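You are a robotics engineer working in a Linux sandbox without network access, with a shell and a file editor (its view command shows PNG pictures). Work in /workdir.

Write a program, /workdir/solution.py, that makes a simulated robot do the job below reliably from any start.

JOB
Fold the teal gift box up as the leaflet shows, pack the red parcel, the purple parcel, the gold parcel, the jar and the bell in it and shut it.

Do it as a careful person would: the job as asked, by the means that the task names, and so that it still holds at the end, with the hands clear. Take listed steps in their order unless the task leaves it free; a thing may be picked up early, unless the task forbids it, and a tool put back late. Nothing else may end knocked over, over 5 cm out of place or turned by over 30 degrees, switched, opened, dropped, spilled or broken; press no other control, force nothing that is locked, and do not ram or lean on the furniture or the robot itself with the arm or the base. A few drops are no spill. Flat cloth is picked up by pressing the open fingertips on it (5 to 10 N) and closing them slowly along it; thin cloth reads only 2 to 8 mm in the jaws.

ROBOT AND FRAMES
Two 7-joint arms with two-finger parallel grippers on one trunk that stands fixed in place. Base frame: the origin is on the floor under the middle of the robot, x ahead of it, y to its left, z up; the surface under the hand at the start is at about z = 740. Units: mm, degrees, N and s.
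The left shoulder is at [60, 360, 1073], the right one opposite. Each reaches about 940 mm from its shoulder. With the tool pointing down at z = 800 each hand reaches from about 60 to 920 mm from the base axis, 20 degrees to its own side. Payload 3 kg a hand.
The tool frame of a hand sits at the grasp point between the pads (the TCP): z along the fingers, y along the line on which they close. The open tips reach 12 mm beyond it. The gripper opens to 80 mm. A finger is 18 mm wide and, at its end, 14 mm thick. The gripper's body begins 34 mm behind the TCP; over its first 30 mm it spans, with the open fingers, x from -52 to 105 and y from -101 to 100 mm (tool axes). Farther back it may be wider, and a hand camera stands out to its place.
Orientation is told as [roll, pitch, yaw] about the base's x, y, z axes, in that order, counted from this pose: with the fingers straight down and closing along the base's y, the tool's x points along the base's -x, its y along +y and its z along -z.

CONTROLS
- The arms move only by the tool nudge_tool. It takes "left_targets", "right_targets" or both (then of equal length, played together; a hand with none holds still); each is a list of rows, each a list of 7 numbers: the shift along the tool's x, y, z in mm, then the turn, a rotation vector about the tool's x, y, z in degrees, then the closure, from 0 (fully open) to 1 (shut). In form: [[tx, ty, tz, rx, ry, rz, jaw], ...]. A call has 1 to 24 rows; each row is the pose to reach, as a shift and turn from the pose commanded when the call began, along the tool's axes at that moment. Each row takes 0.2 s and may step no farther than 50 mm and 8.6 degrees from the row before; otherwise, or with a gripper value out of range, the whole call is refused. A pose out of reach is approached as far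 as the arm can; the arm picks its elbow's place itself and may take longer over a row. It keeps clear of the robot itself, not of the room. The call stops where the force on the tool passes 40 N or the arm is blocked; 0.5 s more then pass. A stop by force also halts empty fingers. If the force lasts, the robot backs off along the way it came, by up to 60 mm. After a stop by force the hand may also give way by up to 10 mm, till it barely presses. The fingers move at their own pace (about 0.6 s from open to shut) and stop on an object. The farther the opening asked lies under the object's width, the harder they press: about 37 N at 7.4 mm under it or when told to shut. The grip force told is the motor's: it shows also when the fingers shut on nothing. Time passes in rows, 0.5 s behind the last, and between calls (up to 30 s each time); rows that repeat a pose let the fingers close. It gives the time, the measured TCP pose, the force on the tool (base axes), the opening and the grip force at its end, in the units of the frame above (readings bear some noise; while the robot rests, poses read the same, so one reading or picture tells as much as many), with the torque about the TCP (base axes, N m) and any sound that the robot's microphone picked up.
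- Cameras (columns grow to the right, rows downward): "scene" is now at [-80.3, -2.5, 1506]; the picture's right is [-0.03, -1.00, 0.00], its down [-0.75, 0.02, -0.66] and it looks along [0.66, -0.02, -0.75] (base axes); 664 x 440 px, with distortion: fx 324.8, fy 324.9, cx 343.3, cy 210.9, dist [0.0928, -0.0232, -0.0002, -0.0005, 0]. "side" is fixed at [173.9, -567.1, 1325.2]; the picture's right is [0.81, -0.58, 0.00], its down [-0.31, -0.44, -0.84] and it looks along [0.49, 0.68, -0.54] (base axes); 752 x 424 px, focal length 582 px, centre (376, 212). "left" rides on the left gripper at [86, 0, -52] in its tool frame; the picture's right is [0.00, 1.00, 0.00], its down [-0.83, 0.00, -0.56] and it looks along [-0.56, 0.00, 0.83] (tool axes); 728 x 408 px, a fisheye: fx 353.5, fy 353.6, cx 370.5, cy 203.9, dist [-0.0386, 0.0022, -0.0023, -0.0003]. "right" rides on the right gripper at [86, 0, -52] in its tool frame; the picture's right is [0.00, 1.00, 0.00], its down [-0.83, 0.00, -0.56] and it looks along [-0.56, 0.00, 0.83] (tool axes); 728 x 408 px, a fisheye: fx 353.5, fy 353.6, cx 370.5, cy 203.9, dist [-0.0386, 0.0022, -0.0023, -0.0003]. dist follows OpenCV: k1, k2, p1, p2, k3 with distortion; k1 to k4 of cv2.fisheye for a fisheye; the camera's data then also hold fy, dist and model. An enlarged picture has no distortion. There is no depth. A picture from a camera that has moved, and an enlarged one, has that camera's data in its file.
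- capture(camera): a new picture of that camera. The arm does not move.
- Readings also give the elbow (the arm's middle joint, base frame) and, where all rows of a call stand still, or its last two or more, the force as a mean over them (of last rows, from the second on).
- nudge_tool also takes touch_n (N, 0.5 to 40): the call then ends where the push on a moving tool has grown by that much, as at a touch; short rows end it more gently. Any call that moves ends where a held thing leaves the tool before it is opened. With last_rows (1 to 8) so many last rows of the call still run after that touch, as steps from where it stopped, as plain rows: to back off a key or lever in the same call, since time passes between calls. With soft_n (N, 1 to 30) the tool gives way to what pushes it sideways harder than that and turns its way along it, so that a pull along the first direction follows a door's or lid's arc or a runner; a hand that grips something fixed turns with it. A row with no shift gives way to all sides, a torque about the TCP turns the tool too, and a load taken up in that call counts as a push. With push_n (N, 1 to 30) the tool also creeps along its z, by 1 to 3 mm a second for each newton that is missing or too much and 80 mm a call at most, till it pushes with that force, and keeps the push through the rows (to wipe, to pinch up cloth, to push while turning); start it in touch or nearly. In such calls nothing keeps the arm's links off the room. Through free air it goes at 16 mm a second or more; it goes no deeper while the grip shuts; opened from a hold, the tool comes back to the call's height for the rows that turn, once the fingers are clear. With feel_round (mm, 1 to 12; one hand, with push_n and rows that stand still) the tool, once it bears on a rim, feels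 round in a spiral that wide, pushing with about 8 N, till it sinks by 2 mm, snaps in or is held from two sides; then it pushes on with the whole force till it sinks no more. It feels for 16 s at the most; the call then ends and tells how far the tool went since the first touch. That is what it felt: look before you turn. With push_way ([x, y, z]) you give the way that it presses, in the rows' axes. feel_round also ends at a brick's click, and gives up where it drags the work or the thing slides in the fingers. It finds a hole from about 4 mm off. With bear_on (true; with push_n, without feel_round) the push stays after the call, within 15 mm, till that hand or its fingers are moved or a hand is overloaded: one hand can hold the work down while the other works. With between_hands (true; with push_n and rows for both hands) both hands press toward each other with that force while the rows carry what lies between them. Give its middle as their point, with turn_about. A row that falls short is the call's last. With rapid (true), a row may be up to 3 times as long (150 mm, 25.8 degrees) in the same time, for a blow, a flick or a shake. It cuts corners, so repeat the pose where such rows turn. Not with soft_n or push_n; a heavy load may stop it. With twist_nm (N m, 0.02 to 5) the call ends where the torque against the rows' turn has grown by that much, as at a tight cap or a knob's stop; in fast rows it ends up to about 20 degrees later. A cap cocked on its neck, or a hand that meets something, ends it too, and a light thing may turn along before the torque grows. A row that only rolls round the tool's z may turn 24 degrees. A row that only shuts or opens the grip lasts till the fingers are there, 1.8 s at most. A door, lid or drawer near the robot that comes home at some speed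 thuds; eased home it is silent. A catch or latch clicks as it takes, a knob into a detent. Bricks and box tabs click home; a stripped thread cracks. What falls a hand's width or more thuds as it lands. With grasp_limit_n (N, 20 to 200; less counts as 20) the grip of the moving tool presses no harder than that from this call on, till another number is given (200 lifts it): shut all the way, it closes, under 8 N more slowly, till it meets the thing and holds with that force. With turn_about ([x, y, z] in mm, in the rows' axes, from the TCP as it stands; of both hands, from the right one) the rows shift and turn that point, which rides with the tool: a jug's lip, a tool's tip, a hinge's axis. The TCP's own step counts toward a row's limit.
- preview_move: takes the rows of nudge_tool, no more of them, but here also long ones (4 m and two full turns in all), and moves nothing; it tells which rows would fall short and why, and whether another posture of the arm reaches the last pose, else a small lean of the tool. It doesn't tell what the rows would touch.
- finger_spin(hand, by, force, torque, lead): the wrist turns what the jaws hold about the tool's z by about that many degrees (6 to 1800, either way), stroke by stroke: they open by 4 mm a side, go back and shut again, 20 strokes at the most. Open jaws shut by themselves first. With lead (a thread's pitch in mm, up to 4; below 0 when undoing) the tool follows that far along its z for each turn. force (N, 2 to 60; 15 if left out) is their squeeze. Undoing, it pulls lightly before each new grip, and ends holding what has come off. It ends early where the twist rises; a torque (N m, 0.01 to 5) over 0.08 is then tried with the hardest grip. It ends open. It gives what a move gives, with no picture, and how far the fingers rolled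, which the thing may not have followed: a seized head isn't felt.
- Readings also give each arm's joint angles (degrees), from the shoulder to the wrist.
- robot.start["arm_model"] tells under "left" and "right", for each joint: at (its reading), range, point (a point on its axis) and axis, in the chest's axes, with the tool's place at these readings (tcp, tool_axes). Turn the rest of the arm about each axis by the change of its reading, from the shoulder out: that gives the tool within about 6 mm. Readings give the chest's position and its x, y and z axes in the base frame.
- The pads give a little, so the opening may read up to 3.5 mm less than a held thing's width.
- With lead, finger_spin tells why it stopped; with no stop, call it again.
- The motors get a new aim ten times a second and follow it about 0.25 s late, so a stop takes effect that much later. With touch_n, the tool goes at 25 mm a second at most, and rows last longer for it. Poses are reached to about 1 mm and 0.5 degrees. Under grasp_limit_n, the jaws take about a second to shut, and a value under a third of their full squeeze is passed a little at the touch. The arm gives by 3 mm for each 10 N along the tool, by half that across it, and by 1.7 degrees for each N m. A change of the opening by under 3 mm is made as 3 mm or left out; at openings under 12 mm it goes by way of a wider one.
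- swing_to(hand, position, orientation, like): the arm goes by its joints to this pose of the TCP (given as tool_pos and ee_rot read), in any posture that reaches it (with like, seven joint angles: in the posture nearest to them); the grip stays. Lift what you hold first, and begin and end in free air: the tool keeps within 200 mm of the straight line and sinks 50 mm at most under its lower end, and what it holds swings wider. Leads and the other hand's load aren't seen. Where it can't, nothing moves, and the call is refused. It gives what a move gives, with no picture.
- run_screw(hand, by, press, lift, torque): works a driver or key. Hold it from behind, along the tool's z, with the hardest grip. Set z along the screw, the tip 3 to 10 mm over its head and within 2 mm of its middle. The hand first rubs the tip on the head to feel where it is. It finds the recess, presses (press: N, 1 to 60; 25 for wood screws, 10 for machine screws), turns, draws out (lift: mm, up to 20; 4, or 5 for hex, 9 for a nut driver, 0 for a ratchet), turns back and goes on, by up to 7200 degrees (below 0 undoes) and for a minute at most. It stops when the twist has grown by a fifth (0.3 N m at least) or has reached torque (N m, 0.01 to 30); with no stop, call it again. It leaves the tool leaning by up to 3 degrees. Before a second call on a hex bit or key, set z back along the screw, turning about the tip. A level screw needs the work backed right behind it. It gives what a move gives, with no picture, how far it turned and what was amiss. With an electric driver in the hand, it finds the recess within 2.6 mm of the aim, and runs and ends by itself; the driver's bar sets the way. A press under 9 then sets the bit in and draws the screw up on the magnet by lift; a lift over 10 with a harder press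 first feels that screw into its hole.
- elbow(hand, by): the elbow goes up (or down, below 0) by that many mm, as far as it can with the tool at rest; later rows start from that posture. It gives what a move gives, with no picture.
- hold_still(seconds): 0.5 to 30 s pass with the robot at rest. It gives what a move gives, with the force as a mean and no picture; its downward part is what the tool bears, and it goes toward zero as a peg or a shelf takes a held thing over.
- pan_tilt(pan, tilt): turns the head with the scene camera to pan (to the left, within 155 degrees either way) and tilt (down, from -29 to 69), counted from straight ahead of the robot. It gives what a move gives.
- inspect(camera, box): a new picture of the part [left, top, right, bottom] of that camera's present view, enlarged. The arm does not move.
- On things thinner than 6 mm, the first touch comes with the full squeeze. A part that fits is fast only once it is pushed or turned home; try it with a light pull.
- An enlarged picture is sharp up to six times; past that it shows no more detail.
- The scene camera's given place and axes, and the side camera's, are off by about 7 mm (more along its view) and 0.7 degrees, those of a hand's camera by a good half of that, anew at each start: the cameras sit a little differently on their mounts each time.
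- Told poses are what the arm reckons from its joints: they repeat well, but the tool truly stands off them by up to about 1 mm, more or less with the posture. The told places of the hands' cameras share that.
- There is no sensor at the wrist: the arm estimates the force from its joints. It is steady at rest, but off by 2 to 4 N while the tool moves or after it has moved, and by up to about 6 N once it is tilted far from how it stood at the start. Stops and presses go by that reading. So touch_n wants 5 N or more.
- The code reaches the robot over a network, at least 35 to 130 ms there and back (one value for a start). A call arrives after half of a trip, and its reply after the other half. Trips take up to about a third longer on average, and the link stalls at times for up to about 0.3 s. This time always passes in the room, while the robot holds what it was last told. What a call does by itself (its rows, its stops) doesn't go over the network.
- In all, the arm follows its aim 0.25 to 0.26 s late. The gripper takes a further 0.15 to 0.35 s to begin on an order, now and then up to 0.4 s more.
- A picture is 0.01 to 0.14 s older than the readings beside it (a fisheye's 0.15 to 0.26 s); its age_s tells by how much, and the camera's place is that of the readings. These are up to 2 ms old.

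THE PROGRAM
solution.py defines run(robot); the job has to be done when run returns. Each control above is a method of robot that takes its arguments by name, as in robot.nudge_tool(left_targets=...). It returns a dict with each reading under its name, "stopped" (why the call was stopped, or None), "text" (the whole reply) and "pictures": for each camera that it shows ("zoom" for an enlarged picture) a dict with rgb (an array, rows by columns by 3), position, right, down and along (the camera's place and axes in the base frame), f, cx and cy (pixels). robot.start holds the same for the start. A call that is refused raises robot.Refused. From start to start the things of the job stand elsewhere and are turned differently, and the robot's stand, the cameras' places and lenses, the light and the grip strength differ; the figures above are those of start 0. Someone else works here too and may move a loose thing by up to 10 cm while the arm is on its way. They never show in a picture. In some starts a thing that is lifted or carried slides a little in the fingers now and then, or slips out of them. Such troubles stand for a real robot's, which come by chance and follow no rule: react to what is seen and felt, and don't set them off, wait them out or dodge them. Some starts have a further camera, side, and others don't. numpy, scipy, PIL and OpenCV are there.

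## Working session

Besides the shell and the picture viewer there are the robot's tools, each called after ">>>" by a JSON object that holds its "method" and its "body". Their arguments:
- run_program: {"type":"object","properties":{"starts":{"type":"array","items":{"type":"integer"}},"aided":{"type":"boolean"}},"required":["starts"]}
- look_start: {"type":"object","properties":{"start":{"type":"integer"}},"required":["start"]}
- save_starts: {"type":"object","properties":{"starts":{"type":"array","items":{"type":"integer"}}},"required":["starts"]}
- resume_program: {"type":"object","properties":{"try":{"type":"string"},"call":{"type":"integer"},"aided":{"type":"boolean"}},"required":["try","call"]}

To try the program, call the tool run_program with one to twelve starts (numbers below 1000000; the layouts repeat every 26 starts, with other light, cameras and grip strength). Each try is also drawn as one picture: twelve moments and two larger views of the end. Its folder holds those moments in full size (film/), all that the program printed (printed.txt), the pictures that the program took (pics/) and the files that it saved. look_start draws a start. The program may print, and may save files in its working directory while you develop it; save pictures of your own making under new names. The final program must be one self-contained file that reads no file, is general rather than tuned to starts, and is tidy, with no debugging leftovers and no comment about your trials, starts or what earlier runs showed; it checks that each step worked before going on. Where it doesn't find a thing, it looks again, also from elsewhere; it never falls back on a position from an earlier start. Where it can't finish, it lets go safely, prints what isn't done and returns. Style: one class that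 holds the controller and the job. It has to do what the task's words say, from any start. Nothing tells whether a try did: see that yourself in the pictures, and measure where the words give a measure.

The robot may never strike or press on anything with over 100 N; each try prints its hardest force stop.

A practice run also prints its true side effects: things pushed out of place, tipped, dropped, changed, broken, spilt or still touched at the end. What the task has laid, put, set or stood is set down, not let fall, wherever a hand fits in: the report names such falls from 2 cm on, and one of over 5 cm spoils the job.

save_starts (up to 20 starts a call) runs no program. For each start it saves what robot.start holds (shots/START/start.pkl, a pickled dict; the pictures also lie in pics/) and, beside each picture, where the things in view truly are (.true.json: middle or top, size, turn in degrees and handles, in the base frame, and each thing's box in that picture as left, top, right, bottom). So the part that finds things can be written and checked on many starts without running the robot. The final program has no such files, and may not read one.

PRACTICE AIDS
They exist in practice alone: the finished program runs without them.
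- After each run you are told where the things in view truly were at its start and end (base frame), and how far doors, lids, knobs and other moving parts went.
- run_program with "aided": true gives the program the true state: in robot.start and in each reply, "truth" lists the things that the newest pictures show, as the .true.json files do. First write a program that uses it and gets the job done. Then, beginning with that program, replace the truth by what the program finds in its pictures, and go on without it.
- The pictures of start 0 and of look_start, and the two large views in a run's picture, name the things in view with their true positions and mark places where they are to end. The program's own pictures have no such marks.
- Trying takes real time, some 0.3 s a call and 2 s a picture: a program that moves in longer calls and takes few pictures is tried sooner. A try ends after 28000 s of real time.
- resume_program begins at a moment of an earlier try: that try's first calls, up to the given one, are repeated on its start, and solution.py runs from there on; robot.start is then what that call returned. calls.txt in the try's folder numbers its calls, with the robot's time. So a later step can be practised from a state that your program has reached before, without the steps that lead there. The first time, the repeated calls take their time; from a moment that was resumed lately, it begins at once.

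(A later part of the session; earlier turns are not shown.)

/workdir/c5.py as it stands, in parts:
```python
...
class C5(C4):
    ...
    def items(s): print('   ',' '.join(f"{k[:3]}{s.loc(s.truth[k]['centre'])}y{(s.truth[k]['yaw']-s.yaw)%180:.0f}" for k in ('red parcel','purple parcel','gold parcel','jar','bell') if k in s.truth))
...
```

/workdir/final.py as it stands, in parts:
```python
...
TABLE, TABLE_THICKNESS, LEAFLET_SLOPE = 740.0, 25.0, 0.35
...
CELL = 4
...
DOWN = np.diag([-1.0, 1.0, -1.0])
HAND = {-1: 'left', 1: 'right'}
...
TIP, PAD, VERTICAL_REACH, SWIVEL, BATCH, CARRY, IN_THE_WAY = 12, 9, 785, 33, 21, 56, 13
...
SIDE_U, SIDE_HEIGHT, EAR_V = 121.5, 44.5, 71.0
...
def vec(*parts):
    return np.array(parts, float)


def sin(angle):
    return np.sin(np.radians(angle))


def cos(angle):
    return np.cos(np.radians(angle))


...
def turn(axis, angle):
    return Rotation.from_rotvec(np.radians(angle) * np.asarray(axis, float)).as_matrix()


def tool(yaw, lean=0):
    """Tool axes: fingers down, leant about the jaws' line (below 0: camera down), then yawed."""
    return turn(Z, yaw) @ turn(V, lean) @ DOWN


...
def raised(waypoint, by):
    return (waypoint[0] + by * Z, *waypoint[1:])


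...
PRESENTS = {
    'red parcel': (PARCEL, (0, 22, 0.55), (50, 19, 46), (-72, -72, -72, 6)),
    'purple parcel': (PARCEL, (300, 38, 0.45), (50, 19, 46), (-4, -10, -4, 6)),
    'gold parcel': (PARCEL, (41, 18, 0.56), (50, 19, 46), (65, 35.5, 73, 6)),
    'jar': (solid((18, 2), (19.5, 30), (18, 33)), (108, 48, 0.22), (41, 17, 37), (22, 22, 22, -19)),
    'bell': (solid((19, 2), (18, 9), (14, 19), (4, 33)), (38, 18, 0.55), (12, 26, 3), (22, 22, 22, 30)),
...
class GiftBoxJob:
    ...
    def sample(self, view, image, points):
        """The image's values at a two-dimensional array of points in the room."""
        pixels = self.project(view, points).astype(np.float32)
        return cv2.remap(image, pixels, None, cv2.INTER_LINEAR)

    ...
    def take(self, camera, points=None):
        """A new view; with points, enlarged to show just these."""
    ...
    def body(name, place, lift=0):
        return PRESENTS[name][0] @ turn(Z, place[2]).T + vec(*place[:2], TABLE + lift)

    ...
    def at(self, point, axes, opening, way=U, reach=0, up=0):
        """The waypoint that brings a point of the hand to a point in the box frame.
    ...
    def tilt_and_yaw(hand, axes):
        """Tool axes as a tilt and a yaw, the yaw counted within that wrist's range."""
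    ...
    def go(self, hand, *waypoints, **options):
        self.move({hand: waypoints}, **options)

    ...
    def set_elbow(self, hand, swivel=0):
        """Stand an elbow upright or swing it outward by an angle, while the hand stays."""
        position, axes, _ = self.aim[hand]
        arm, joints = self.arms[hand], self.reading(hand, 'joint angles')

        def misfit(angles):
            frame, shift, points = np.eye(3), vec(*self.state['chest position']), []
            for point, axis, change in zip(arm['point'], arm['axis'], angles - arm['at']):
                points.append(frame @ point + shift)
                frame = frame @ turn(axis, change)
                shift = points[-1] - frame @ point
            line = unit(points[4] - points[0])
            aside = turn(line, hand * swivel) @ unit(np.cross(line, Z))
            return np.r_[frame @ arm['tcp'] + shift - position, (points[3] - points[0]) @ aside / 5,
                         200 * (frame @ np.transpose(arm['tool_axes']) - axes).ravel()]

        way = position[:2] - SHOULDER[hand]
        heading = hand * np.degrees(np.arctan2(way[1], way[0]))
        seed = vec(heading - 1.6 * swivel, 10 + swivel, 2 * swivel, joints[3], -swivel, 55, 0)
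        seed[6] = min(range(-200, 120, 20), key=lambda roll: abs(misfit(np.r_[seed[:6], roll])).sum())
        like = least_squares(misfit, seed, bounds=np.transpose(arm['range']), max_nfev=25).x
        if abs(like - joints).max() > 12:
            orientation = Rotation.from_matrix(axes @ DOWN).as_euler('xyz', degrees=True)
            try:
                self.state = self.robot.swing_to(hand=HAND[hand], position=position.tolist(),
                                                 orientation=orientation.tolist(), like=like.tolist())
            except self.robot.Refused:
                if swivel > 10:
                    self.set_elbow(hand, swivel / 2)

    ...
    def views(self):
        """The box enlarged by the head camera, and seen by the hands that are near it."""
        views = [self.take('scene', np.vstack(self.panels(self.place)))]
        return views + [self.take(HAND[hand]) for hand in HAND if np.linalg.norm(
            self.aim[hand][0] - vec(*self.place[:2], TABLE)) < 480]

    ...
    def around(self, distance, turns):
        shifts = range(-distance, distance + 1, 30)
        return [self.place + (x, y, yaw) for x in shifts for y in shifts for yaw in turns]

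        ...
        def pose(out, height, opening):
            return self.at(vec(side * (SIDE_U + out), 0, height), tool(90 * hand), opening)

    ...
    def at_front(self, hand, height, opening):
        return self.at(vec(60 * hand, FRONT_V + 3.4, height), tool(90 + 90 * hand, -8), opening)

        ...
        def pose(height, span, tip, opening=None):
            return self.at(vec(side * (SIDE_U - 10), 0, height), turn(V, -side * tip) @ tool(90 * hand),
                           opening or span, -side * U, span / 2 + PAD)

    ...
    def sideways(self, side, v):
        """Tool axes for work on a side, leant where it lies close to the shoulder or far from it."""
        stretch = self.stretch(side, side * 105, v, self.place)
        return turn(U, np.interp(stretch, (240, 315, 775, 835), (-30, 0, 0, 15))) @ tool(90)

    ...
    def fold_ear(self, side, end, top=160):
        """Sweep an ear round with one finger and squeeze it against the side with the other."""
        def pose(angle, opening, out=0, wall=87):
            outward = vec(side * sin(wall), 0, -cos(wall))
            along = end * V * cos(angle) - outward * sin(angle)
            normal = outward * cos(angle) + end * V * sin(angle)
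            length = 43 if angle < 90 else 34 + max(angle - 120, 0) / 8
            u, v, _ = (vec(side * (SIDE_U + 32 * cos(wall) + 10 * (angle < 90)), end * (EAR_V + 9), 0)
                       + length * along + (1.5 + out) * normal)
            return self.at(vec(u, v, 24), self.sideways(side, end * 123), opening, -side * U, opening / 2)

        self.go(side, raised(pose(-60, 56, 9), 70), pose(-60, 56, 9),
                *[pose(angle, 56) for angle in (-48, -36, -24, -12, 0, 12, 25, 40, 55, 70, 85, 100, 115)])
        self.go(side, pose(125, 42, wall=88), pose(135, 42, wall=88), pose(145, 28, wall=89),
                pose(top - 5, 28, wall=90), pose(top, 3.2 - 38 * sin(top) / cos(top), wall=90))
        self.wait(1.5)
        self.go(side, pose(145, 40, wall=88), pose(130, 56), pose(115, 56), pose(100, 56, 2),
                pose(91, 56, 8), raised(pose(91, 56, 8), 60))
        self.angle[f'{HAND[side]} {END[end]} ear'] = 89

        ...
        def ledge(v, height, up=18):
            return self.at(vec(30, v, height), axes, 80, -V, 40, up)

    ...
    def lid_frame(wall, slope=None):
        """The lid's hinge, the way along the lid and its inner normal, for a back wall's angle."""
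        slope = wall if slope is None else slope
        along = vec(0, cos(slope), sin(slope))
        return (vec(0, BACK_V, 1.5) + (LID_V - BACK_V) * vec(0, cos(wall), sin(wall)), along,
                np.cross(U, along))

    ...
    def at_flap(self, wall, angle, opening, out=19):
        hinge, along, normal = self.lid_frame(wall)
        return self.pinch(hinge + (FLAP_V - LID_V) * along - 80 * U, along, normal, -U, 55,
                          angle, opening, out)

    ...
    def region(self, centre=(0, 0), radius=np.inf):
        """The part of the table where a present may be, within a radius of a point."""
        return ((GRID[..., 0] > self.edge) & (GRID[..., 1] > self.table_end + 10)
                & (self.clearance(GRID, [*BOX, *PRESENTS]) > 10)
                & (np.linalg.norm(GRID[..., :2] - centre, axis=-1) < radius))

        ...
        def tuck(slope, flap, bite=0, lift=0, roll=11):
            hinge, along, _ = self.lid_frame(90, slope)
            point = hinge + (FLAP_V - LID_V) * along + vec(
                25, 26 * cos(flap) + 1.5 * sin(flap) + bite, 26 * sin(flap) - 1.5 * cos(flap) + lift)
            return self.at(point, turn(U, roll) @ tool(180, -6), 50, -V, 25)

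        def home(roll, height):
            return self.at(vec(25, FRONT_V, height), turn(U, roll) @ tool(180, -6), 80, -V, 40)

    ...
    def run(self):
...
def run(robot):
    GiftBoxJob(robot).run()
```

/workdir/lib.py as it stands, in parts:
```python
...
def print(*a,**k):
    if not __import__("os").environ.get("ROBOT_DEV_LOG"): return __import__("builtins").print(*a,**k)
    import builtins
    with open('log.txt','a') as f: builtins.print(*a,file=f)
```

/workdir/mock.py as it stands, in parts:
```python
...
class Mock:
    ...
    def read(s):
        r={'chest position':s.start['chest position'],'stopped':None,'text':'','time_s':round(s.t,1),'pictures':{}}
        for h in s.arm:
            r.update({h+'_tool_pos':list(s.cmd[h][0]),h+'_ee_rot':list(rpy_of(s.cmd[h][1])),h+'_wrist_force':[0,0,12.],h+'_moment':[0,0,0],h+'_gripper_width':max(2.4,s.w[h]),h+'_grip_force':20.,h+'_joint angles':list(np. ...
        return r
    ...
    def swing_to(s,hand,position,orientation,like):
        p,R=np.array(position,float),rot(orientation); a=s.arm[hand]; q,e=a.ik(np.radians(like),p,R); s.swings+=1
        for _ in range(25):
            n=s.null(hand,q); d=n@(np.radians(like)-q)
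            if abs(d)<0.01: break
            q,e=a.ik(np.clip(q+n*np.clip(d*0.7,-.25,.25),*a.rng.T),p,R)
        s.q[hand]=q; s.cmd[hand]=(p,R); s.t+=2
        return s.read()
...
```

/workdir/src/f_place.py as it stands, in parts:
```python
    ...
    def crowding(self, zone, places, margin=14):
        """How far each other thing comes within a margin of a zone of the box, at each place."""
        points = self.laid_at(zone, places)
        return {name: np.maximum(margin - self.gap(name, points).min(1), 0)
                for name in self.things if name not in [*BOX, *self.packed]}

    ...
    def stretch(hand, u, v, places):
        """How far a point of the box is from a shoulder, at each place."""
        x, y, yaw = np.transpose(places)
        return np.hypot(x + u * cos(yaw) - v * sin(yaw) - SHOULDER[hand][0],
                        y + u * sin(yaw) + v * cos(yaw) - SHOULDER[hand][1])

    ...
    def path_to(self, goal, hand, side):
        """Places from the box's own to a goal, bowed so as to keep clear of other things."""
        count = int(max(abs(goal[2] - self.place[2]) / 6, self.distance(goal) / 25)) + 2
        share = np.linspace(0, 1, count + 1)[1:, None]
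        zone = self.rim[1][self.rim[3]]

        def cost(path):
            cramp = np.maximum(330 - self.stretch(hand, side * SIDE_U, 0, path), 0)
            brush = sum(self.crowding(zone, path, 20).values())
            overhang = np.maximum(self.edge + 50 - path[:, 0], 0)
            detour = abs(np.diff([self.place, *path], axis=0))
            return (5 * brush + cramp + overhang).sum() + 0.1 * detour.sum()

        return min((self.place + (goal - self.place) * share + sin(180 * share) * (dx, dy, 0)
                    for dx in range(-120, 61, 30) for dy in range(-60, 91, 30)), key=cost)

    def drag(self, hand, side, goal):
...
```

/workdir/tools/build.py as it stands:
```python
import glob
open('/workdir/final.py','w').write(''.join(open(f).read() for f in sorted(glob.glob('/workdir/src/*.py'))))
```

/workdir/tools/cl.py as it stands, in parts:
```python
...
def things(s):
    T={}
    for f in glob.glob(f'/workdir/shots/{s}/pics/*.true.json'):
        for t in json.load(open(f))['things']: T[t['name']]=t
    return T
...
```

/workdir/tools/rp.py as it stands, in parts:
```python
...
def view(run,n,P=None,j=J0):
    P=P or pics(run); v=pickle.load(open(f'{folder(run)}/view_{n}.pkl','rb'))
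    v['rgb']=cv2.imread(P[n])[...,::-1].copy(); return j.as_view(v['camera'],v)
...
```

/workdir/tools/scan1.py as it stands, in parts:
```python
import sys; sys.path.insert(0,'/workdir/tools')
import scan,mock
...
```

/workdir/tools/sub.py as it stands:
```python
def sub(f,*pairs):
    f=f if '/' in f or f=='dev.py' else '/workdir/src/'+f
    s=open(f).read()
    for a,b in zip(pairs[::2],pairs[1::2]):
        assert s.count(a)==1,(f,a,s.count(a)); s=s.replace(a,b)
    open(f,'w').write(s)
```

View /workdir/runs/077_start13/film.png

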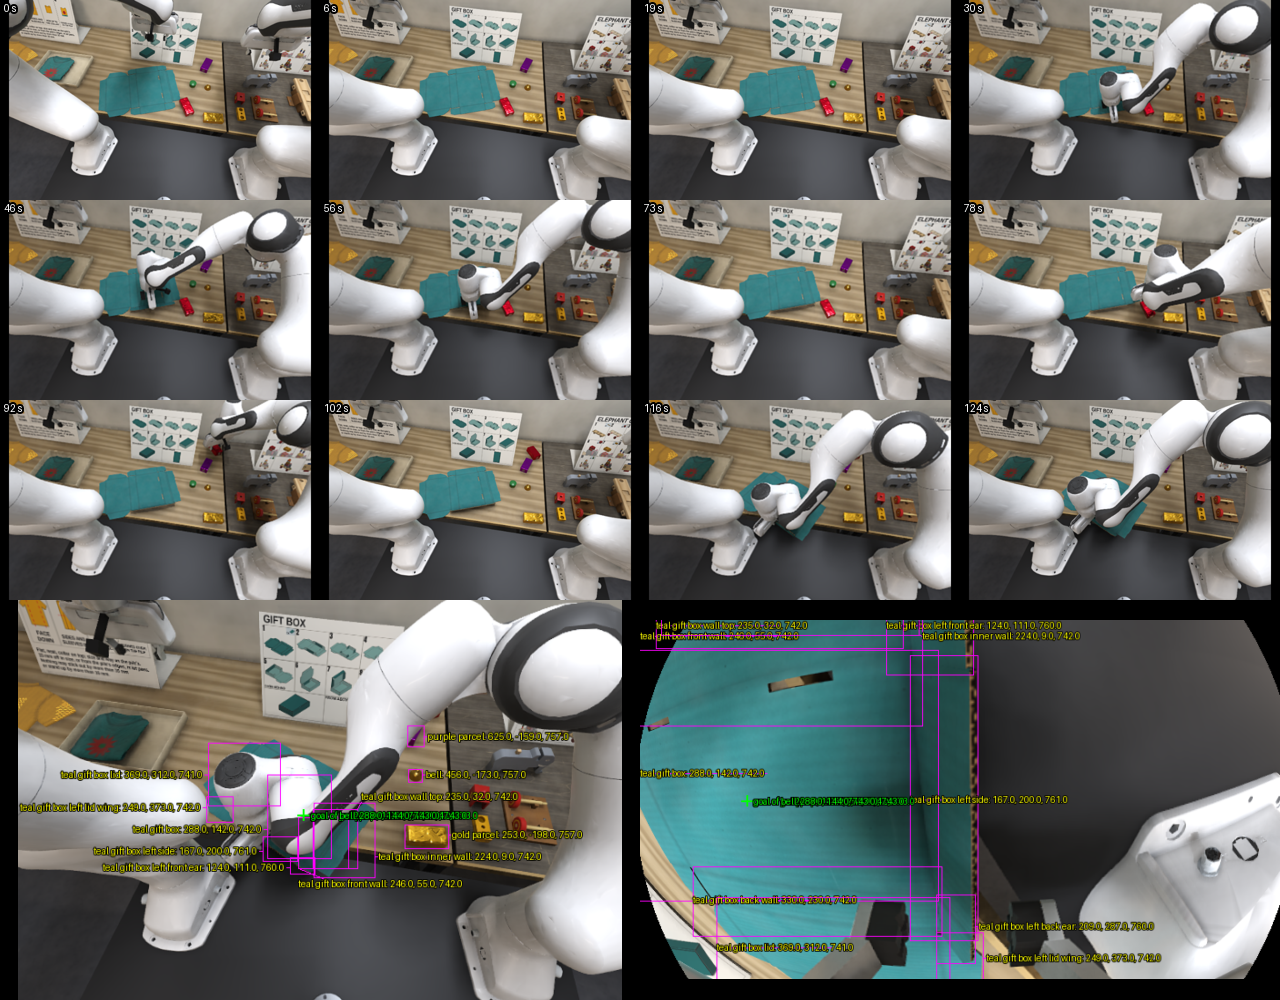

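```bash
cd /workdir; grep -n "drag\|STOP\|!!" runs/077_start13/log.txt | head -30; grep -n "drag" runs/077_start13/full.txt | tail -12 | cut -c1-220; cat mock.py | head -80
```

```text
19:  #75 drag:798 STOP  short by 4.0 mm and 3.0 degrees)
20:!! lift_side: a pose is out of reach
21:  #76 back_off:615 STOP  short by 15.0 mm and 0.0 degrees)
23:  #77 park:602 STOP  short by 40.0 mm and 0.0 degrees)
24:!! lift_side: a pose is out of reach
25:  #78 back_off:615 STOP  short by 19.0 mm and 0.0 degrees)
27:  #79 park:602 STOP  short by 40.0 mm and 0.0 degrees)
28:!! lift_side: a pose is out of reach
29:  #80 back_off:615 STOP  short by 19.0 mm and 0.0 degrees)
31:  #81 park:602 STOP  short by 40.0 mm and 0.0 degrees)
32:!! park: a pose is out of reach
33:  #82 back_off:615 STOP  short by 19.0 mm and 0.0 degrees)
34:!! Not done: raise the right side; fold the right side and its ears; fold the left side and its ears; fold and lock the front wall; fold the back wall, flap and wings; pack the presents; shut the box
78:#70 t110 drag:789 R(-129 0 67) F(1 0 -0) w64.0 g0 q(12 42 53 126 -55 40 -7) LS57 LB0 LF0 FW0 BW-0 WT-0 LW0 IW-0 LID0
80:#73 t112 drag:791 R(-130 -0 26) F(0 1 1) w64.0 g0 q(16 46 47 124 -60 37 -4) LS57 LB0 LF0 FW0 BW-0 WT-0 LW0 IW-0 LID0
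81:#74 t113 drag:792 R(-121 -0 40) F(-0 1 -1) w2.5 g42 q(14 45 49 123 -58 39 -5) LS88 LB0 LF0 FW0 BW-0 WT-0 IW-0 LW0 LID0
82:#75 t116 drag:798 R(-90 -150 43) F(-1 -0 0) w2.5 g42 q(34 45 44 118 -51 39 49) LS87 LB0 LF0 FW0 BW-0 WT-0 IW-0 LW0 LID0
83:  #75 drag:798 STOP  short by 4.0 mm and 3.0 degrees)
"""Kinematic stand-in for the robot: reports reach, joint margins and arm-arm gap."""
from arm import *
import copy,builtins
class Refused(Exception): pass
class Mock:
    Refused=Refused
    def __init__(s,n=0,state=None,quiet=False):
        s.start=pickle.load(open(f'/workdir/shots/{n}/start.pkl','rb')); st=state or s.start
        s.arm={h:Arm(s.start['arm_model'][h],np.array(s.start['chest position'])) for h in ('left','right')}
        for a in s.arm.values(): a.rng[3,0]=np.radians(29)
        s.q={h:np.radians(st[h+'_joint angles']) for h in s.arm}; s.w={h:st[h+'_gripper_width'] for h in s.arm}
        s.cmd={h:(np.array(st[h+'_tool_pos']),rot(st[h+'_ee_rot'])) for h in s.arm}; s.t=0; s.swings=0; s.log=[]; s.quiet=quiet; s.tag=''
        s.start={**s.start,**s.read(),'pictures':s.start['pictures']}
    def read(s):
        r={'chest position':s.start['chest position'],'stopped':None,'text':'','time_s':round(s.t,1),'pictures':{}}
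        for h in s.arm:
            r.update({h+'_tool_pos':list(s.cmd[h][0]),h+'_ee_rot':list(rpy_of(s.cmd[h][1])),h+'_wrist_force':[0,0,12.],h+'_moment':[0,0,0],h+'_gripper_width':max(2.4,s.w[h]),h+'_grip_force':20.,h+'_joint angles':list(np.degrees(s.q[h])),h+'_elbow':list(s.arm[h].fk(s.q[h])[2][3])})
        return r
    def gap(s): return gap(balls(s.arm['left'].rods(s.q['left'],IN['left'])),balls(s.arm['right'].rods(s.q['right'],IN['right'])))
    def nudge_tool(s,left_targets=None,right_targets=None,**k):
        T={h:t for h,t in (('left',left_targets),('right',right_targets)) if t}; c0=dict(s.cmd); g=999; err=0; lim=(999,''); dq=0
        for i in range(len(next(iter(T.values())))):
            for h,t in T.items():
                p0,R0_=c0[h]; p=p0+R0_@np.array(t[i][:3]); R=R0_@Rot.from_rotvec(t[i][3:6],degrees=True).as_matrix()
                q,e=s.arm[h].ik(s.q[h],p,R); dq=max(dq,np.degrees(abs(q-s.q[h])).max()); s.q[h]=q; s.cmd[h]=(p,R); s.w[h]=80*(1-t[i][6]); err=max(err,e)
                m=np.degrees(np.minimum(q-s.arm[h].rng[:,0],s.arm[h].rng[:,1]-q)); lim=min(lim,(round(m.min()),f'{h[0]}j{m.argmin()+1}'))
            g=min(g,s.gap()); s.t+=.2
        s.t+=.6; s.log.append((s.tag,round(g),round(err),lim,round(dq)))
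        if not s.quiet: builtins.print(f'   mock {len(s.log)} {"".join(h[0] for h in T)} gap {g:.0f} err {err:.0f} lim {lim} dq {dq:.0f}')
        return s.read()
    def swing_to(s,hand,position,orientation,like):
        p,R=np.array(position,float),rot(orientation); a=s.arm[hand]; q,e=a.ik(np.radians(like),p,R); s.swings+=1
        for _ in range(25):
            n=s.null(hand,q); d=n@(np.radians(like)-q)
            if abs(d)<0.01: break
            q,e=a.ik(np.clip(q+n*np.clip(d*0.7,-.25,.25),*a.rng.T),p,R)
        s.q[hand]=q; s.cmd[hand]=(p,R); s.t+=2
        return s.read()
    def null(s,h,q):
        t,R,P,A=s.arm[h].fk(q); return np.linalg.svd(np.vstack([np.cross(A,t-P).T/1000,A.T]))[2][-1]
    def swivel(s,h):
        t,R,P,A=s.arm[h].fk(s.q[h]); S=np.array([60,-360*IN[h],1073.]); ax=P[4]-S; ax/=np.linalg.norm(ax); e=P[3]-S; side=np.cross(ax,[0,0,1.]); side/=np.linalg.norm(side)
        return np.degrees(np.arctan2(IN[h]*e@side,e@np.cross(side,ax)))
    def __getattr__(s,n): return lambda **k:s.read()
IN={'left':-1,'right':1}
def state(run,i):
    f=open(run+'/trace.pkl','rb'); L=[]
    try:
        while 1: L.append(pickle.load(f))
    except EOFError: pass
    return L[i-1][2]
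NAMES='upper elbow fore bar wrist link flange hand body1 body2 cam black fingers'.split()
def closest(m):
    A=m.arm['left'].rods(m.q['left'],-1); B=m.arm['right'].rods(m.q['right'],1)
    L=sorted((round(gap(balls([a]),balls([b]))),NAMES[i],NAMES[j]) for i,a in enumerate(A) for j,b in enumerate(B))
    return ' '.join(f'{a}-{b}:{g}' for g,a,b in L[:3])
```

```bash
cd /workdir; export OMP_NUM_THREADS=1 OPENBLAS_NUM_THREADS=1
cat > /tmp/e1.py <<'E'
import sys; sys.path.insert(0,'/workdir/tools')
from sub import sub
sub('f_place.py',"""            cramp = np.maximum(330 - self.stretch(hand, side * SIDE_U, 0, path), 0)
""","""            own, other = (self.stretch(arm, side * SIDE_U, 0, path) for arm in (hand, -hand))
            cramp = np.maximum(330 - own, 0) + 8 * np.maximum(250 - other, 0)
""",
"""        return min((self.place + (goal - self.place) * share + sin(180 * share) * (dx, dy, 0)
                    for dx in range(-120, 61, 30) for dy in range(-60, 91, 30)), key=cost)
""","""        line = self.place + (goal - self.place) * share
        return min((line + sin(180 * share ** late) * (dx, dy, 0) for late in (1, 2)
                    for dx in range(-120, 61, 30) for dy in range(-60, 91, 30)), key=cost)
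""")
E
python /tmp/e1.py; python tools/build.py
cat > /tmp/p13.py <<'E'
import sys; sys.path.insert(0,'/workdir'); sys.path.insert(0,'/workdir/tools')
import dry; from dry import *
final.print=lambda *a:None
np.set_printoptions(precision=0,suppress=True,linewidth=200)
class D(Dry):
    def path_to(s,g,h,sd):
        p=super().path_to(g,h,sd); print('path',h,sd,s.place,g)
        if np.linalg.norm(g-s.place)>40:
            for q in p[::2]: print('  ',q,'own',s.stretch(h,sd*SIDE_U,0,q).round(),'other',s.stretch(-h,sd*SIDE_U,0,q).round(),{k:round(99-v[0]) for k,v in s.crowding(s.rim[1][s.rim[3]],[q],99).items() if v[0]>60})
        return p
j=D(int(sys.argv[1])); j.run(); print(j.notes); print({k:v[0] for k,v in j.things.items()})
E
python /tmp/p13.py 13
```

```text
path 1 -1.0 [394. 174.  19.] [313. 104. -90.]
   [390. 170.  13.] own 544.0 other 304.0 {'left side': 23}
   [380. 161.   3.] own 552.0 other 285.0 {}
   [368. 150.  -8.] own 560.0 other 269.0 {'jar': 23}
   [354. 138. -19.] own 567.0 other 256.0 {'jar': 25}
   [340. 124. -30.] own 573.0 other 247.0 {'jar': 15}
   [325. 111. -41.] own 577.0 other 242.0 {'jar': 27}
   [312.  99. -52.] own 582.0 other 242.0 {'leaflet': 30, 'jar': 30}
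   [304.  92. -63.] own 591.0 other 247.0 {'leaflet': 23, 'jar': 24}
   [302.  91. -74.] own 605.0 other 257.0 {'leaflet': 20, 'jar': 14}
   [308.  98. -85.] own 626.0 other 275.0 {'leaflet': 21, 'jar': 9}
path 1 1.0 [313.  89. -90.] [313. 104. -90.]
['F[312 104]m-20', 'r>red [ 748 -204]', 'F[312 104]m8', 'path m9', 'F[312 104]m8', 'L[317 208]m17', 'l>gold[ 340 -108]']
{'left side': array([ 208., 1001.,    0.]), 'leaflet': array([834., 136.,  -1.]), 'red parcel': array([324., 280.,   0.]), 'purple parcel': array([324., 222.,   0.]), 'gold parcel': array([324., 135.,   0.]), 'jar': array([299., 186.,   0.]), 'bell': array([348., 186.,   0.]), 'left wall': array([318., 330., -90.]), 'right wall': array([318.,  86., -90.]), 'front wall': array([247., 208., -90.]), 'back wall': array([403., 208., -90.]), 'lid': array([483., 208., -90.])}
```

```bash
cd /workdir; awk 'length>100{print FILENAME":"FNR": "length}' src/*.py | wc -l; awk 'length>100{print FILENAME":"FNR":"$0}' src/*.py
```

```text
39
src/a_head.py:27:HAND_BODY = [(x, y, z) for y in range(-100, 101, 25) for x, z in ((-19, -35), (19, -35), (-30, -100), (30, -100))]
src/a_head.py:31:LID_STANCES = (40, 0, 60, 52), (44, 34, 60, 52), (64, 44, 60, 54), (87, 72, 80, 88), (87, 93, 86, 88)
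src/a_head.py:139:    'bell': (solid((19, 2), (18, 9), (14, 19), (4, 33)), (38, 18, 0.55), (12, 26, 3), (22, 22, 22, 30)),
src/c_see.py:143:        profile = self.sample(view, view['teal'], points[:, None] + steps[:, None] * across[:, None])
src/d_table.py:21:        taken = ((warmth < -0.15) | (light < 0.5))[abs(xs - self.edge - 170) < 150].sum(0) * CELL > 16
src/e_move.py:42:        ends = [np.r_[position, self.tilt_and_yaw(hand, axes)] for position, axes, _ in (start, end)]
src/e_move.py:137:        seed[6] = min(range(-200, 120, 20), key=lambda roll: abs(misfit(np.r_[seed[:6], roll])).sum())
src/e_move.py:143:                                                 orientation=orientation.tolist(), like=like.tolist())
src/f_place.py:87:        self.go(hand, self.at_front(hand, height + 2, opening), *[self.at_front(hand, height, 0)] * 3)
src/f_place.py:94:        self.go(hand, self.at_front(hand, 27, 0), self.at_front(hand, 26, 0), step=16, swing=3, holding=True)
src/g_sides.py:7:            return self.at(vec(side * (SIDE_U - 10), 0, height), turn(V, -side * tip) @ tool(90 * hand),
src/g_sides.py:44:                           bend @ turn(V, -side * tip) @ tool(90 * hand), opening, side * U, span * reach)
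src/g_sides.py:102:        """Tool axes for work on a side, leant where it lies close to the shoulder or far from it."""
src/g_sides.py:134:            u, v, _ = (vec(side * (SIDE_U + 32 * cos(wall) + 10 * (angle < 90)), end * (EAR_V + 9), 0)
src/g_sides.py:136:            return self.at(vec(u, v, 24), self.sideways(side, end * 123), opening, -side * U, opening / 2)
src/g_sides.py:139:                *[pose(angle, 56) for angle in (-48, -36, -24, -12, 0, 12, 25, 40, 55, 70, 85, 100, 115)])
src/h_front.py:16:        self.go(1, ledge(-186, 110), ledge(-186, 20), ledge(-186, -4), ledge(-174, -4), ledge(-162, -4))
src/h_front.py:17:        self.go(1, *[pose(angle) for angle in (3, 8, 15, 23, 31, 39, 48, 57, 66, 75, 84, 92, 96, 96)])
src/h_front.py:42:                *[pose(wall, bent + 8, 34, 5, 10) for wall in np.linspace(min(start + 10, 90), 90, 5)])
src/h_front.py:60:            return self.at(vec(30, FRONT_V - 1.5 + span / 2, height), turn(U, tip) @ tool(180), opening)
src/i_lid.py:36:        """Tip the tray so that the flap can be pinched, and lift the lid by it as the tray sinks."""
src/i_lid.py:41:            self.go(-1, *[self.tipped(self.at_flap(wall, flap, opening, out), tips[-1]) for opening, out
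src/i_lid.py:49:        self.move({1: [self.tipped(self.at_front(1, 12 - (tip == 0), 0), tip) for tip in tips[::-1]],
src/i_lid.py:95:        self.go(-1, self.at_flap(49, 62, 30), self.at_flap(49, 62, 30), self.at_flap(49, 62, 30, 60),
src/i_lid.py:103:        self.hover({1: self.at(vec(150, -40, 170), tool(140), 60)}, {'back wall': (20, 60), **folds})
src/i_lid.py:104:        check(min(self.angle[name] for name in folds) > 35, 'the flap or a wing has not stayed folded')
src/j_pack.py:154:        outline = np.r_[self.hand_points(offset, axes, width + 16), self.body(name, (0, 0, yaw)) - TABLE * Z]
src/j_pack.py:204:                self.packed[other] = min(other_u, push - 50 * (1 + ('red' in other and 'gold' in name))), other_v
src/j_pack.py:222:            self.go(1, (self.at(vec(255, v, 0), DOWN, 0)[0] * (1, 1, 0) + position * Z, axes, gentle), holding=True)
src/j_pack.py:228:        inside = self.see_present(name, self.take('right'), self.region(self.things[name][0][:2], 40))
src/k_shut.py:7:        hinge, along, normal = self.lid_frame(min(self.angle['back wall'] + (slope - 126) / 2, 90), slope)
src/k_shut.py:19:            return self.at(vec(-50, FRONT_V - 1.5 - out, height), turn(U, 22) @ tool(90), 80, V, 8.5)
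src/k_shut.py:55:        both((126, 52, 0), (126, 58, -1), (126, 66, -1.5), (126, 74, -2), (126, 82, -2), (127, 89, -3))
src/k_shut.py:65:            return self.at(vec(15, BACK_V + 1.5 + out, height), turn(U, lean) @ tool(-90), 80, -V, 8.5)
src/k_shut.py:70:                25, 26 * cos(flap) + 1.5 * sin(flap) + bite, 26 * sin(flap) - 1.5 * cos(flap) + lift)
src/k_shut.py:80:            self.move({-1: [stop(-0.6 * pose[2]) for pose in poses], 1: [tuck(*pose) for pose in poses]})
src/k_shut.py:98:        self.go(1, home(-7, 60), home(-5, 70), home(0, 110), self.at(vec(170, -110, 130), tool(140), 80))
src/k_shut.py:106:        noted, guesses, views, fits = self.place, self.around(90, range(-24, 25, 12)), self.views(), []
src/k_shut.py:112:                self.match_box(views, {'lid': (lid - 16, lid + 16), 'back wall': (wall - 8, wall + 8)})
```

```bash
cd /workdir; cp final.py /tmp/final_before.py
cat > /tmp/e2.py <<'E'
import sys; sys.path.insert(0,'/workdir/tools')
from sub import sub
sub('a_head.py',"HAND_BODY = [(x, y, z) for y in range(-100, 101, 25) for x, z in ((-19, -35), (19, -35), (-30, -100), (30, -100))]",
"HAND_BODY = [(x, y, z) for y in range(-100, 101, 25)\n             for x, z in ((-19, -35), (19, -35), (-30, -100), (30, -100))]",
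"LID_STANCES = (40, 0, 60, 52), (44, 34, 60, 52), (64, 44, 60, 54), (87, 72, 80, 88), (87, 93, 86, 88)",
"LID_STANCES = ((40, 0, 60, 52), (44, 34, 60, 52), (64, 44, 60, 54), (87, 72, 80, 88),\n               (87, 93, 86, 88))",
"(4, 33)), (38, 18, 0.55), (12, 26, 3), (22, 22, 22, 30)),","(4, 33)), (38, 18, 0.55), (12, 26, 3),\n             (22, 22, 22, 30)),")
sub('c_see.py',"profile = self.sample(view, view['teal'], points[:, None] + steps[:, None] * across[:, None])",
"profile = self.sample(view, view['teal'],\n                              points[:, None] + steps[:, None] * across[:, None])")
sub('d_table.py',"        taken = ((warmth < -0.15) | (light < 0.5))[abs(xs - self.edge - 170) < 150].sum(0) * CELL > 16\n",
"        other = (warmth < -0.15) | (light < 0.5)\n        taken = other[abs(xs - self.edge - 170) < 150].sum(0) * CELL > 16\n")
sub('e_move.py',"ends = [np.r_[position, self.tilt_and_yaw(hand, axes)] for position, axes, _ in (start, end)]",
"ends = [np.r_[position, self.tilt_and_yaw(hand, axes)]\n                for position, axes, _ in (start, end)]",
"seed[6] = min(range(-200, 120, 20), key=lambda roll: abs(misfit(np.r_[seed[:6], roll])).sum())",
"seed[6] = min(range(-200, 120, 20),\n                      key=lambda roll: abs(misfit(np.r_[seed[:6], roll])).sum())",
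"""self.robot.swing_to(hand=HAND[hand], position=position.tolist(),
                                                 orientation=orientation.tolist(), like=like.tolist())""",
"""self.robot.swing_to(
                    hand=HAND[hand], position=position.tolist(), orientation=orientation.tolist(),
                    like=like.tolist())""")
sub('f_place.py',"self.at_front(hand, height + 2, opening), *[self.at_front(hand, height, 0)] * 3)","self.at_front(hand, height + 2, opening),\n                *[self.at_front(hand, height, 0)] * 3)",
"self.at_front(hand, 26, 0), step=16, swing=3, holding=True)","self.at_front(hand, 26, 0),\n                step=16, swing=3, holding=True)")
sub('g_sides.py',"""self.at(vec(side * (SIDE_U - 10), 0, height), turn(V, -side * tip) @ tool(90 * hand),
                           opening or span, -side * U, span / 2 + PAD)""","""self.at(vec(side * (SIDE_U - 10), 0, height),
                           turn(V, -side * tip) @ tool(90 * hand),
                           opening or span, -side * U, span / 2 + PAD)""",
"tool(90 * hand), opening, side * U, span * reach)","tool(90 * hand),\n                           opening, side * U, span * reach)",
"leant where it lies close to the shoulder or far from it.","leant where it is near the shoulder or far from it.",
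"""            u, v, _ = (vec(side * (SIDE_U + 32 * cos(wall) + 10 * (angle < 90)), end * (EAR_V + 9), 0)
                       + length * along + (1.5 + out) * normal)
            return self.at(vec(u, v, 24), self.sideways(side, end * 123), opening, -side * U, opening / 2)
""","""            root = side * (SIDE_U + 32 * cos(wall) + 10 * (angle < 90)), end * (EAR_V + 9), 0
            u, v, _ = root + length * along + (1.5 + out) * normal
            return self.at(vec(u, v, 24), self.sideways(side, end * 123),
                           opening, -side * U, opening / 2)
""",
"""        self.go(side, raised(pose(-60, 56, 9), 70), pose(-60, 56, 9),
                *[pose(angle, 56) for angle in (-48, -36, -24, -12, 0, 12, 25, 40, 55, 70, 85, 100, 115)])
""","""        self.go(side, raised(pose(-60, 56, 9), 70), pose(-60, 56, 9),
                *[pose(angle, 56) for angle in (*range(-48, 13, 12), *range(25, 116, 15))])
""")
sub('h_front.py',"ledge(-186, -4), ledge(-174, -4), ledge(-162, -4))","ledge(-186, -4),\n                ledge(-174, -4), ledge(-162, -4))",
"self.go(1, *[pose(angle) for angle in (3, 8, 15, 23, 31, 39, 48, 57, 66, 75, 84, 92, 96, 96)])","self.go(1, *map(pose, (3, 8, 15, 23, 31, 39, 48, 57, 66, 75, 84, 92, 96, 96)))",
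"*[pose(wall, bent + 8, 34, 5, 10) for wall in","*[pose(wall, bent + 8, 34, 5, 10)\n                  for wall in",
"span / 2, height), turn(U, tip) @ tool(180), opening)","span / 2, height), turn(U, tip) @ tool(180),\n                           opening)")
sub('i_lid.py',"Tip the tray so that the flap can be pinched, and lift the lid by it as the tray sinks.","Tip the tray to pinch the flap, and lift the lid by it as the tray sinks.",
"""tips[-1]) for opening, out
                          in ((80, 75),""","""tips[-1])
                          for opening, out in ((80, 75),""",
"12 - (tip == 0), 0), tip) for tip in tips[::-1]],","12 - (tip == 0), 0), tip)\n                       for tip in tips[::-1]],",
"""self.at_flap(49, 62, 30), self.at_flap(49, 62, 30), self.at_flap(49, 62, 30, 60),""","""*[self.at_flap(49, 62, 30, out) for out in (19, 19, 60)],""",
"tool(140), 60)}, {'back wall': (20, 60), **folds})","tool(140), 60)},\n                   {'back wall': (20, 60), **folds})",
"> 35, 'the flap or a wing has not stayed folded')","> 35,\n              'the flap or a wing has not stayed folded')")
sub('j_pack.py',"width + 16), self.body(name, (0, 0, yaw)) - TABLE * Z]","width + 16),\n                        self.body(name, (0, 0, yaw)) - TABLE * Z]",
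"""                self.packed[other] = min(other_u, push - 50 * (1 + ('red' in other and 'gold' in name))), other_v
""","""                apart = abs(list(PRESENTS).index(name) - list(PRESENTS).index(other))
                self.packed[other] = min(other_u, push - width * apart), other_v
""",
"""            self.go(1, (self.at(vec(255, v, 0), DOWN, 0)[0] * (1, 1, 0) + position * Z, axes, gentle), holding=True)
""","""            beside = self.at(vec(255, v, 0), DOWN, 0)[0]
            self.go(1, (vec(*beside[:2], position[2]), axes, gentle), holding=True)
""",
"self.take('right'), self.region(self.things[name][0][:2], 40))","self.take('right'),\n                                  self.region(self.things[name][0][:2], 40))")
sub('k_shut.py',"""        hinge, along, normal = self.lid_frame(min(self.angle['back wall'] + (slope - 126) / 2, 90), slope)
""","""        wall = min(self.angle['back wall'] + (slope - 126) / 2, 90)
        hinge, along, normal = self.lid_frame(wall, slope)
""",
"turn(U, 22) @ tool(90), 80, V, 8.5)","turn(U, 22) @ tool(90),\n                           80, V, 8.5)",
"(126, 82, -2), (127, 89, -3))","(126, 82, -2),\n             (127, 89, -3))",
"turn(U, lean) @ tool(-90), 80, -V, 8.5)","turn(U, lean) @ tool(-90),\n                           80, -V, 8.5)",
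"""vec(
                25, 26 * cos(flap) + 1.5 * sin(flap) + bite, 26 * sin(flap) - 1.5 * cos(flap) + lift)""",
"""vec(
                25, 26 * cos(flap) + 1.5 * sin(flap) + bite,
                26 * sin(flap) - 1.5 * cos(flap) + lift)""",
"for pose in poses], 1: [tuck(*pose) for pose in poses]})","for pose in poses],\n                       1: [tuck(*pose) for pose in poses]})",
"home(0, 110), self.at(vec(170, -110, 130), tool(140), 80))","home(0, 110),\n                self.at(vec(170, -110, 130), tool(140), 80))",
"        noted, guesses, views, fits = self.place, self.around(90, range(-24, 25, 12)), self.views(), []\n",
"        noted, guesses = self.place, self.around(90, range(-24, 25, 12))\n        views, fits = self.views(), []\n",
"(lid - 16, lid + 16), 'back wall': (wall - 8, wall + 8)})","(lid - 16, lid + 16),\n                                       'back wall': (wall - 8, wall + 8)})")
E
python /tmp/e2.py; python tools/build.py; awk 'length>100' final.py | wc -l
python - <<'E'
import ast,difflib
a=ast.unparse(ast.parse(open('/tmp/final_before.py').read())).splitlines(); b=ast.unparse(ast.parse(open('/workdir/final.py').read())).splitlines()
for l in difflib.unified_diff(a,b,lineterm='',n=0):
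    if l[0] in '+-': print(l[:200])
E
export OMP_NUM_THREADS=1 OPENBLAS_NUM_THREADS=1; python tools/dry.py 0 15 22
printf "import sys; sys.path.insert(0,'/workdir')\nfrom dev import *\ndef run(robot): start(robot)\n" > solution.py
```

```text
0
--- 
+++ 
-        taken = ((warmth < -0.15) | (light < 0.5))[abs(xs - self.edge - 170) < 150].sum(0) * CELL > 16
+        other = (warmth < -0.15) | (light < 0.5)
+        taken = other[abs(xs - self.edge - 170) < 150].sum(0) * CELL > 16
-        """Tool axes for work on a side, leant where it lies close to the shoulder or far from it."""
+        """Tool axes for work on a side, leant where it is near the shoulder or far from it."""
-            u, v, _ = vec(side * (SIDE_U + 32 * cos(wall) + 10 * (angle < 90)), end * (EAR_V + 9), 0) + length * along + (1.5 + out) * normal
+            root = (side * (SIDE_U + 32 * cos(wall) + 10 * (angle < 90)), end * (EAR_V + 9), 0)
+            u, v, _ = root + length * along + (1.5 + out) * normal
-        self.go(side, raised(pose(-60, 56, 9), 70), pose(-60, 56, 9), *[pose(angle, 56) for angle in (-48, -36, -24, -12, 0, 12, 25, 40, 55, 70, 85, 100, 115)])
+        self.go(side, raised(pose(-60, 56, 9), 70), pose(-60, 56, 9), *[pose(angle, 56) for angle in (*range(-48, 13, 12), *range(25, 116, 15))])
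-        self.go(1, *[pose(angle) for angle in (3, 8, 15, 23, 31, 39, 48, 57, 66, 75, 84, 92, 96, 96)])
+        self.go(1, *map(pose, (3, 8, 15, 23, 31, 39, 48, 57, 66, 75, 84, 92, 96, 96)))
-        """Tip the tray so that the flap can be pinched, and lift the lid by it as the tray sinks."""
+        """Tip the tray to pinch the flap, and lift the lid by it as the tray sinks."""
-        self.go(-1, self.at_flap(49, 62, 30), self.at_flap(49, 62, 30), self.at_flap(49, 62, 30, 60), self.at(vec(-230, 150, 250), tool(60), 70))
+        self.go(-1, *[self.at_flap(49, 62, 30, out) for out in (19, 19, 60)], self.at(vec(-230, 150, 250), tool(60), 70))
-                self.packed[other] = (min(other_u, push - 50 * (1 + ('red' in other and 'gold' in name))), other_v)
+                apart = abs(list(PRESENTS).index(name) - list(PRESENTS).index(other))
+                self.packed[other] = (min(other_u, push - width * apart), other_v)
-            self.go(1, (self.at(vec(255, v, 0), DOWN, 0)[0] * (1, 1, 0) + position * Z, axes, gentle), holding=True)
+            beside = self.at(vec(255, v, 0), DOWN, 0)[0]
+            self.go(1, (vec(*beside[:2], position[2]), axes, gentle), holding=True)
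-        hinge, along, normal = self.lid_frame(min(self.angle['back wall'] + (slope - 126) / 2, 90), slope)
+        wall = min(self.angle['back wall'] + (slope - 126) / 2, 90)
+        hinge, along, normal = self.lid_frame(wall, slope)
-        noted, guesses, views, fits = (self.place, self.around(90, range(-24, 25, 12)), self.views(), [])
+        noted, guesses = (self.place, self.around(90, range(-24, 25, 12)))
+        views, fits = (self.views(), [])
0 t626 sw36 edge 409 F[484 208]m15 path m22 F[484 208]m15 P[489 184]m19 prise[red4] push_side[gap8]
15 t650 sw37 edge 463 F[533 280]m13 path m20 F[533 280]m13 L[508 280]m13 P[553 232]m14 push_side[gap8]
22 t583 sw31 edge 409 F[489 192]m36 path m31 push_side[gap8]
```

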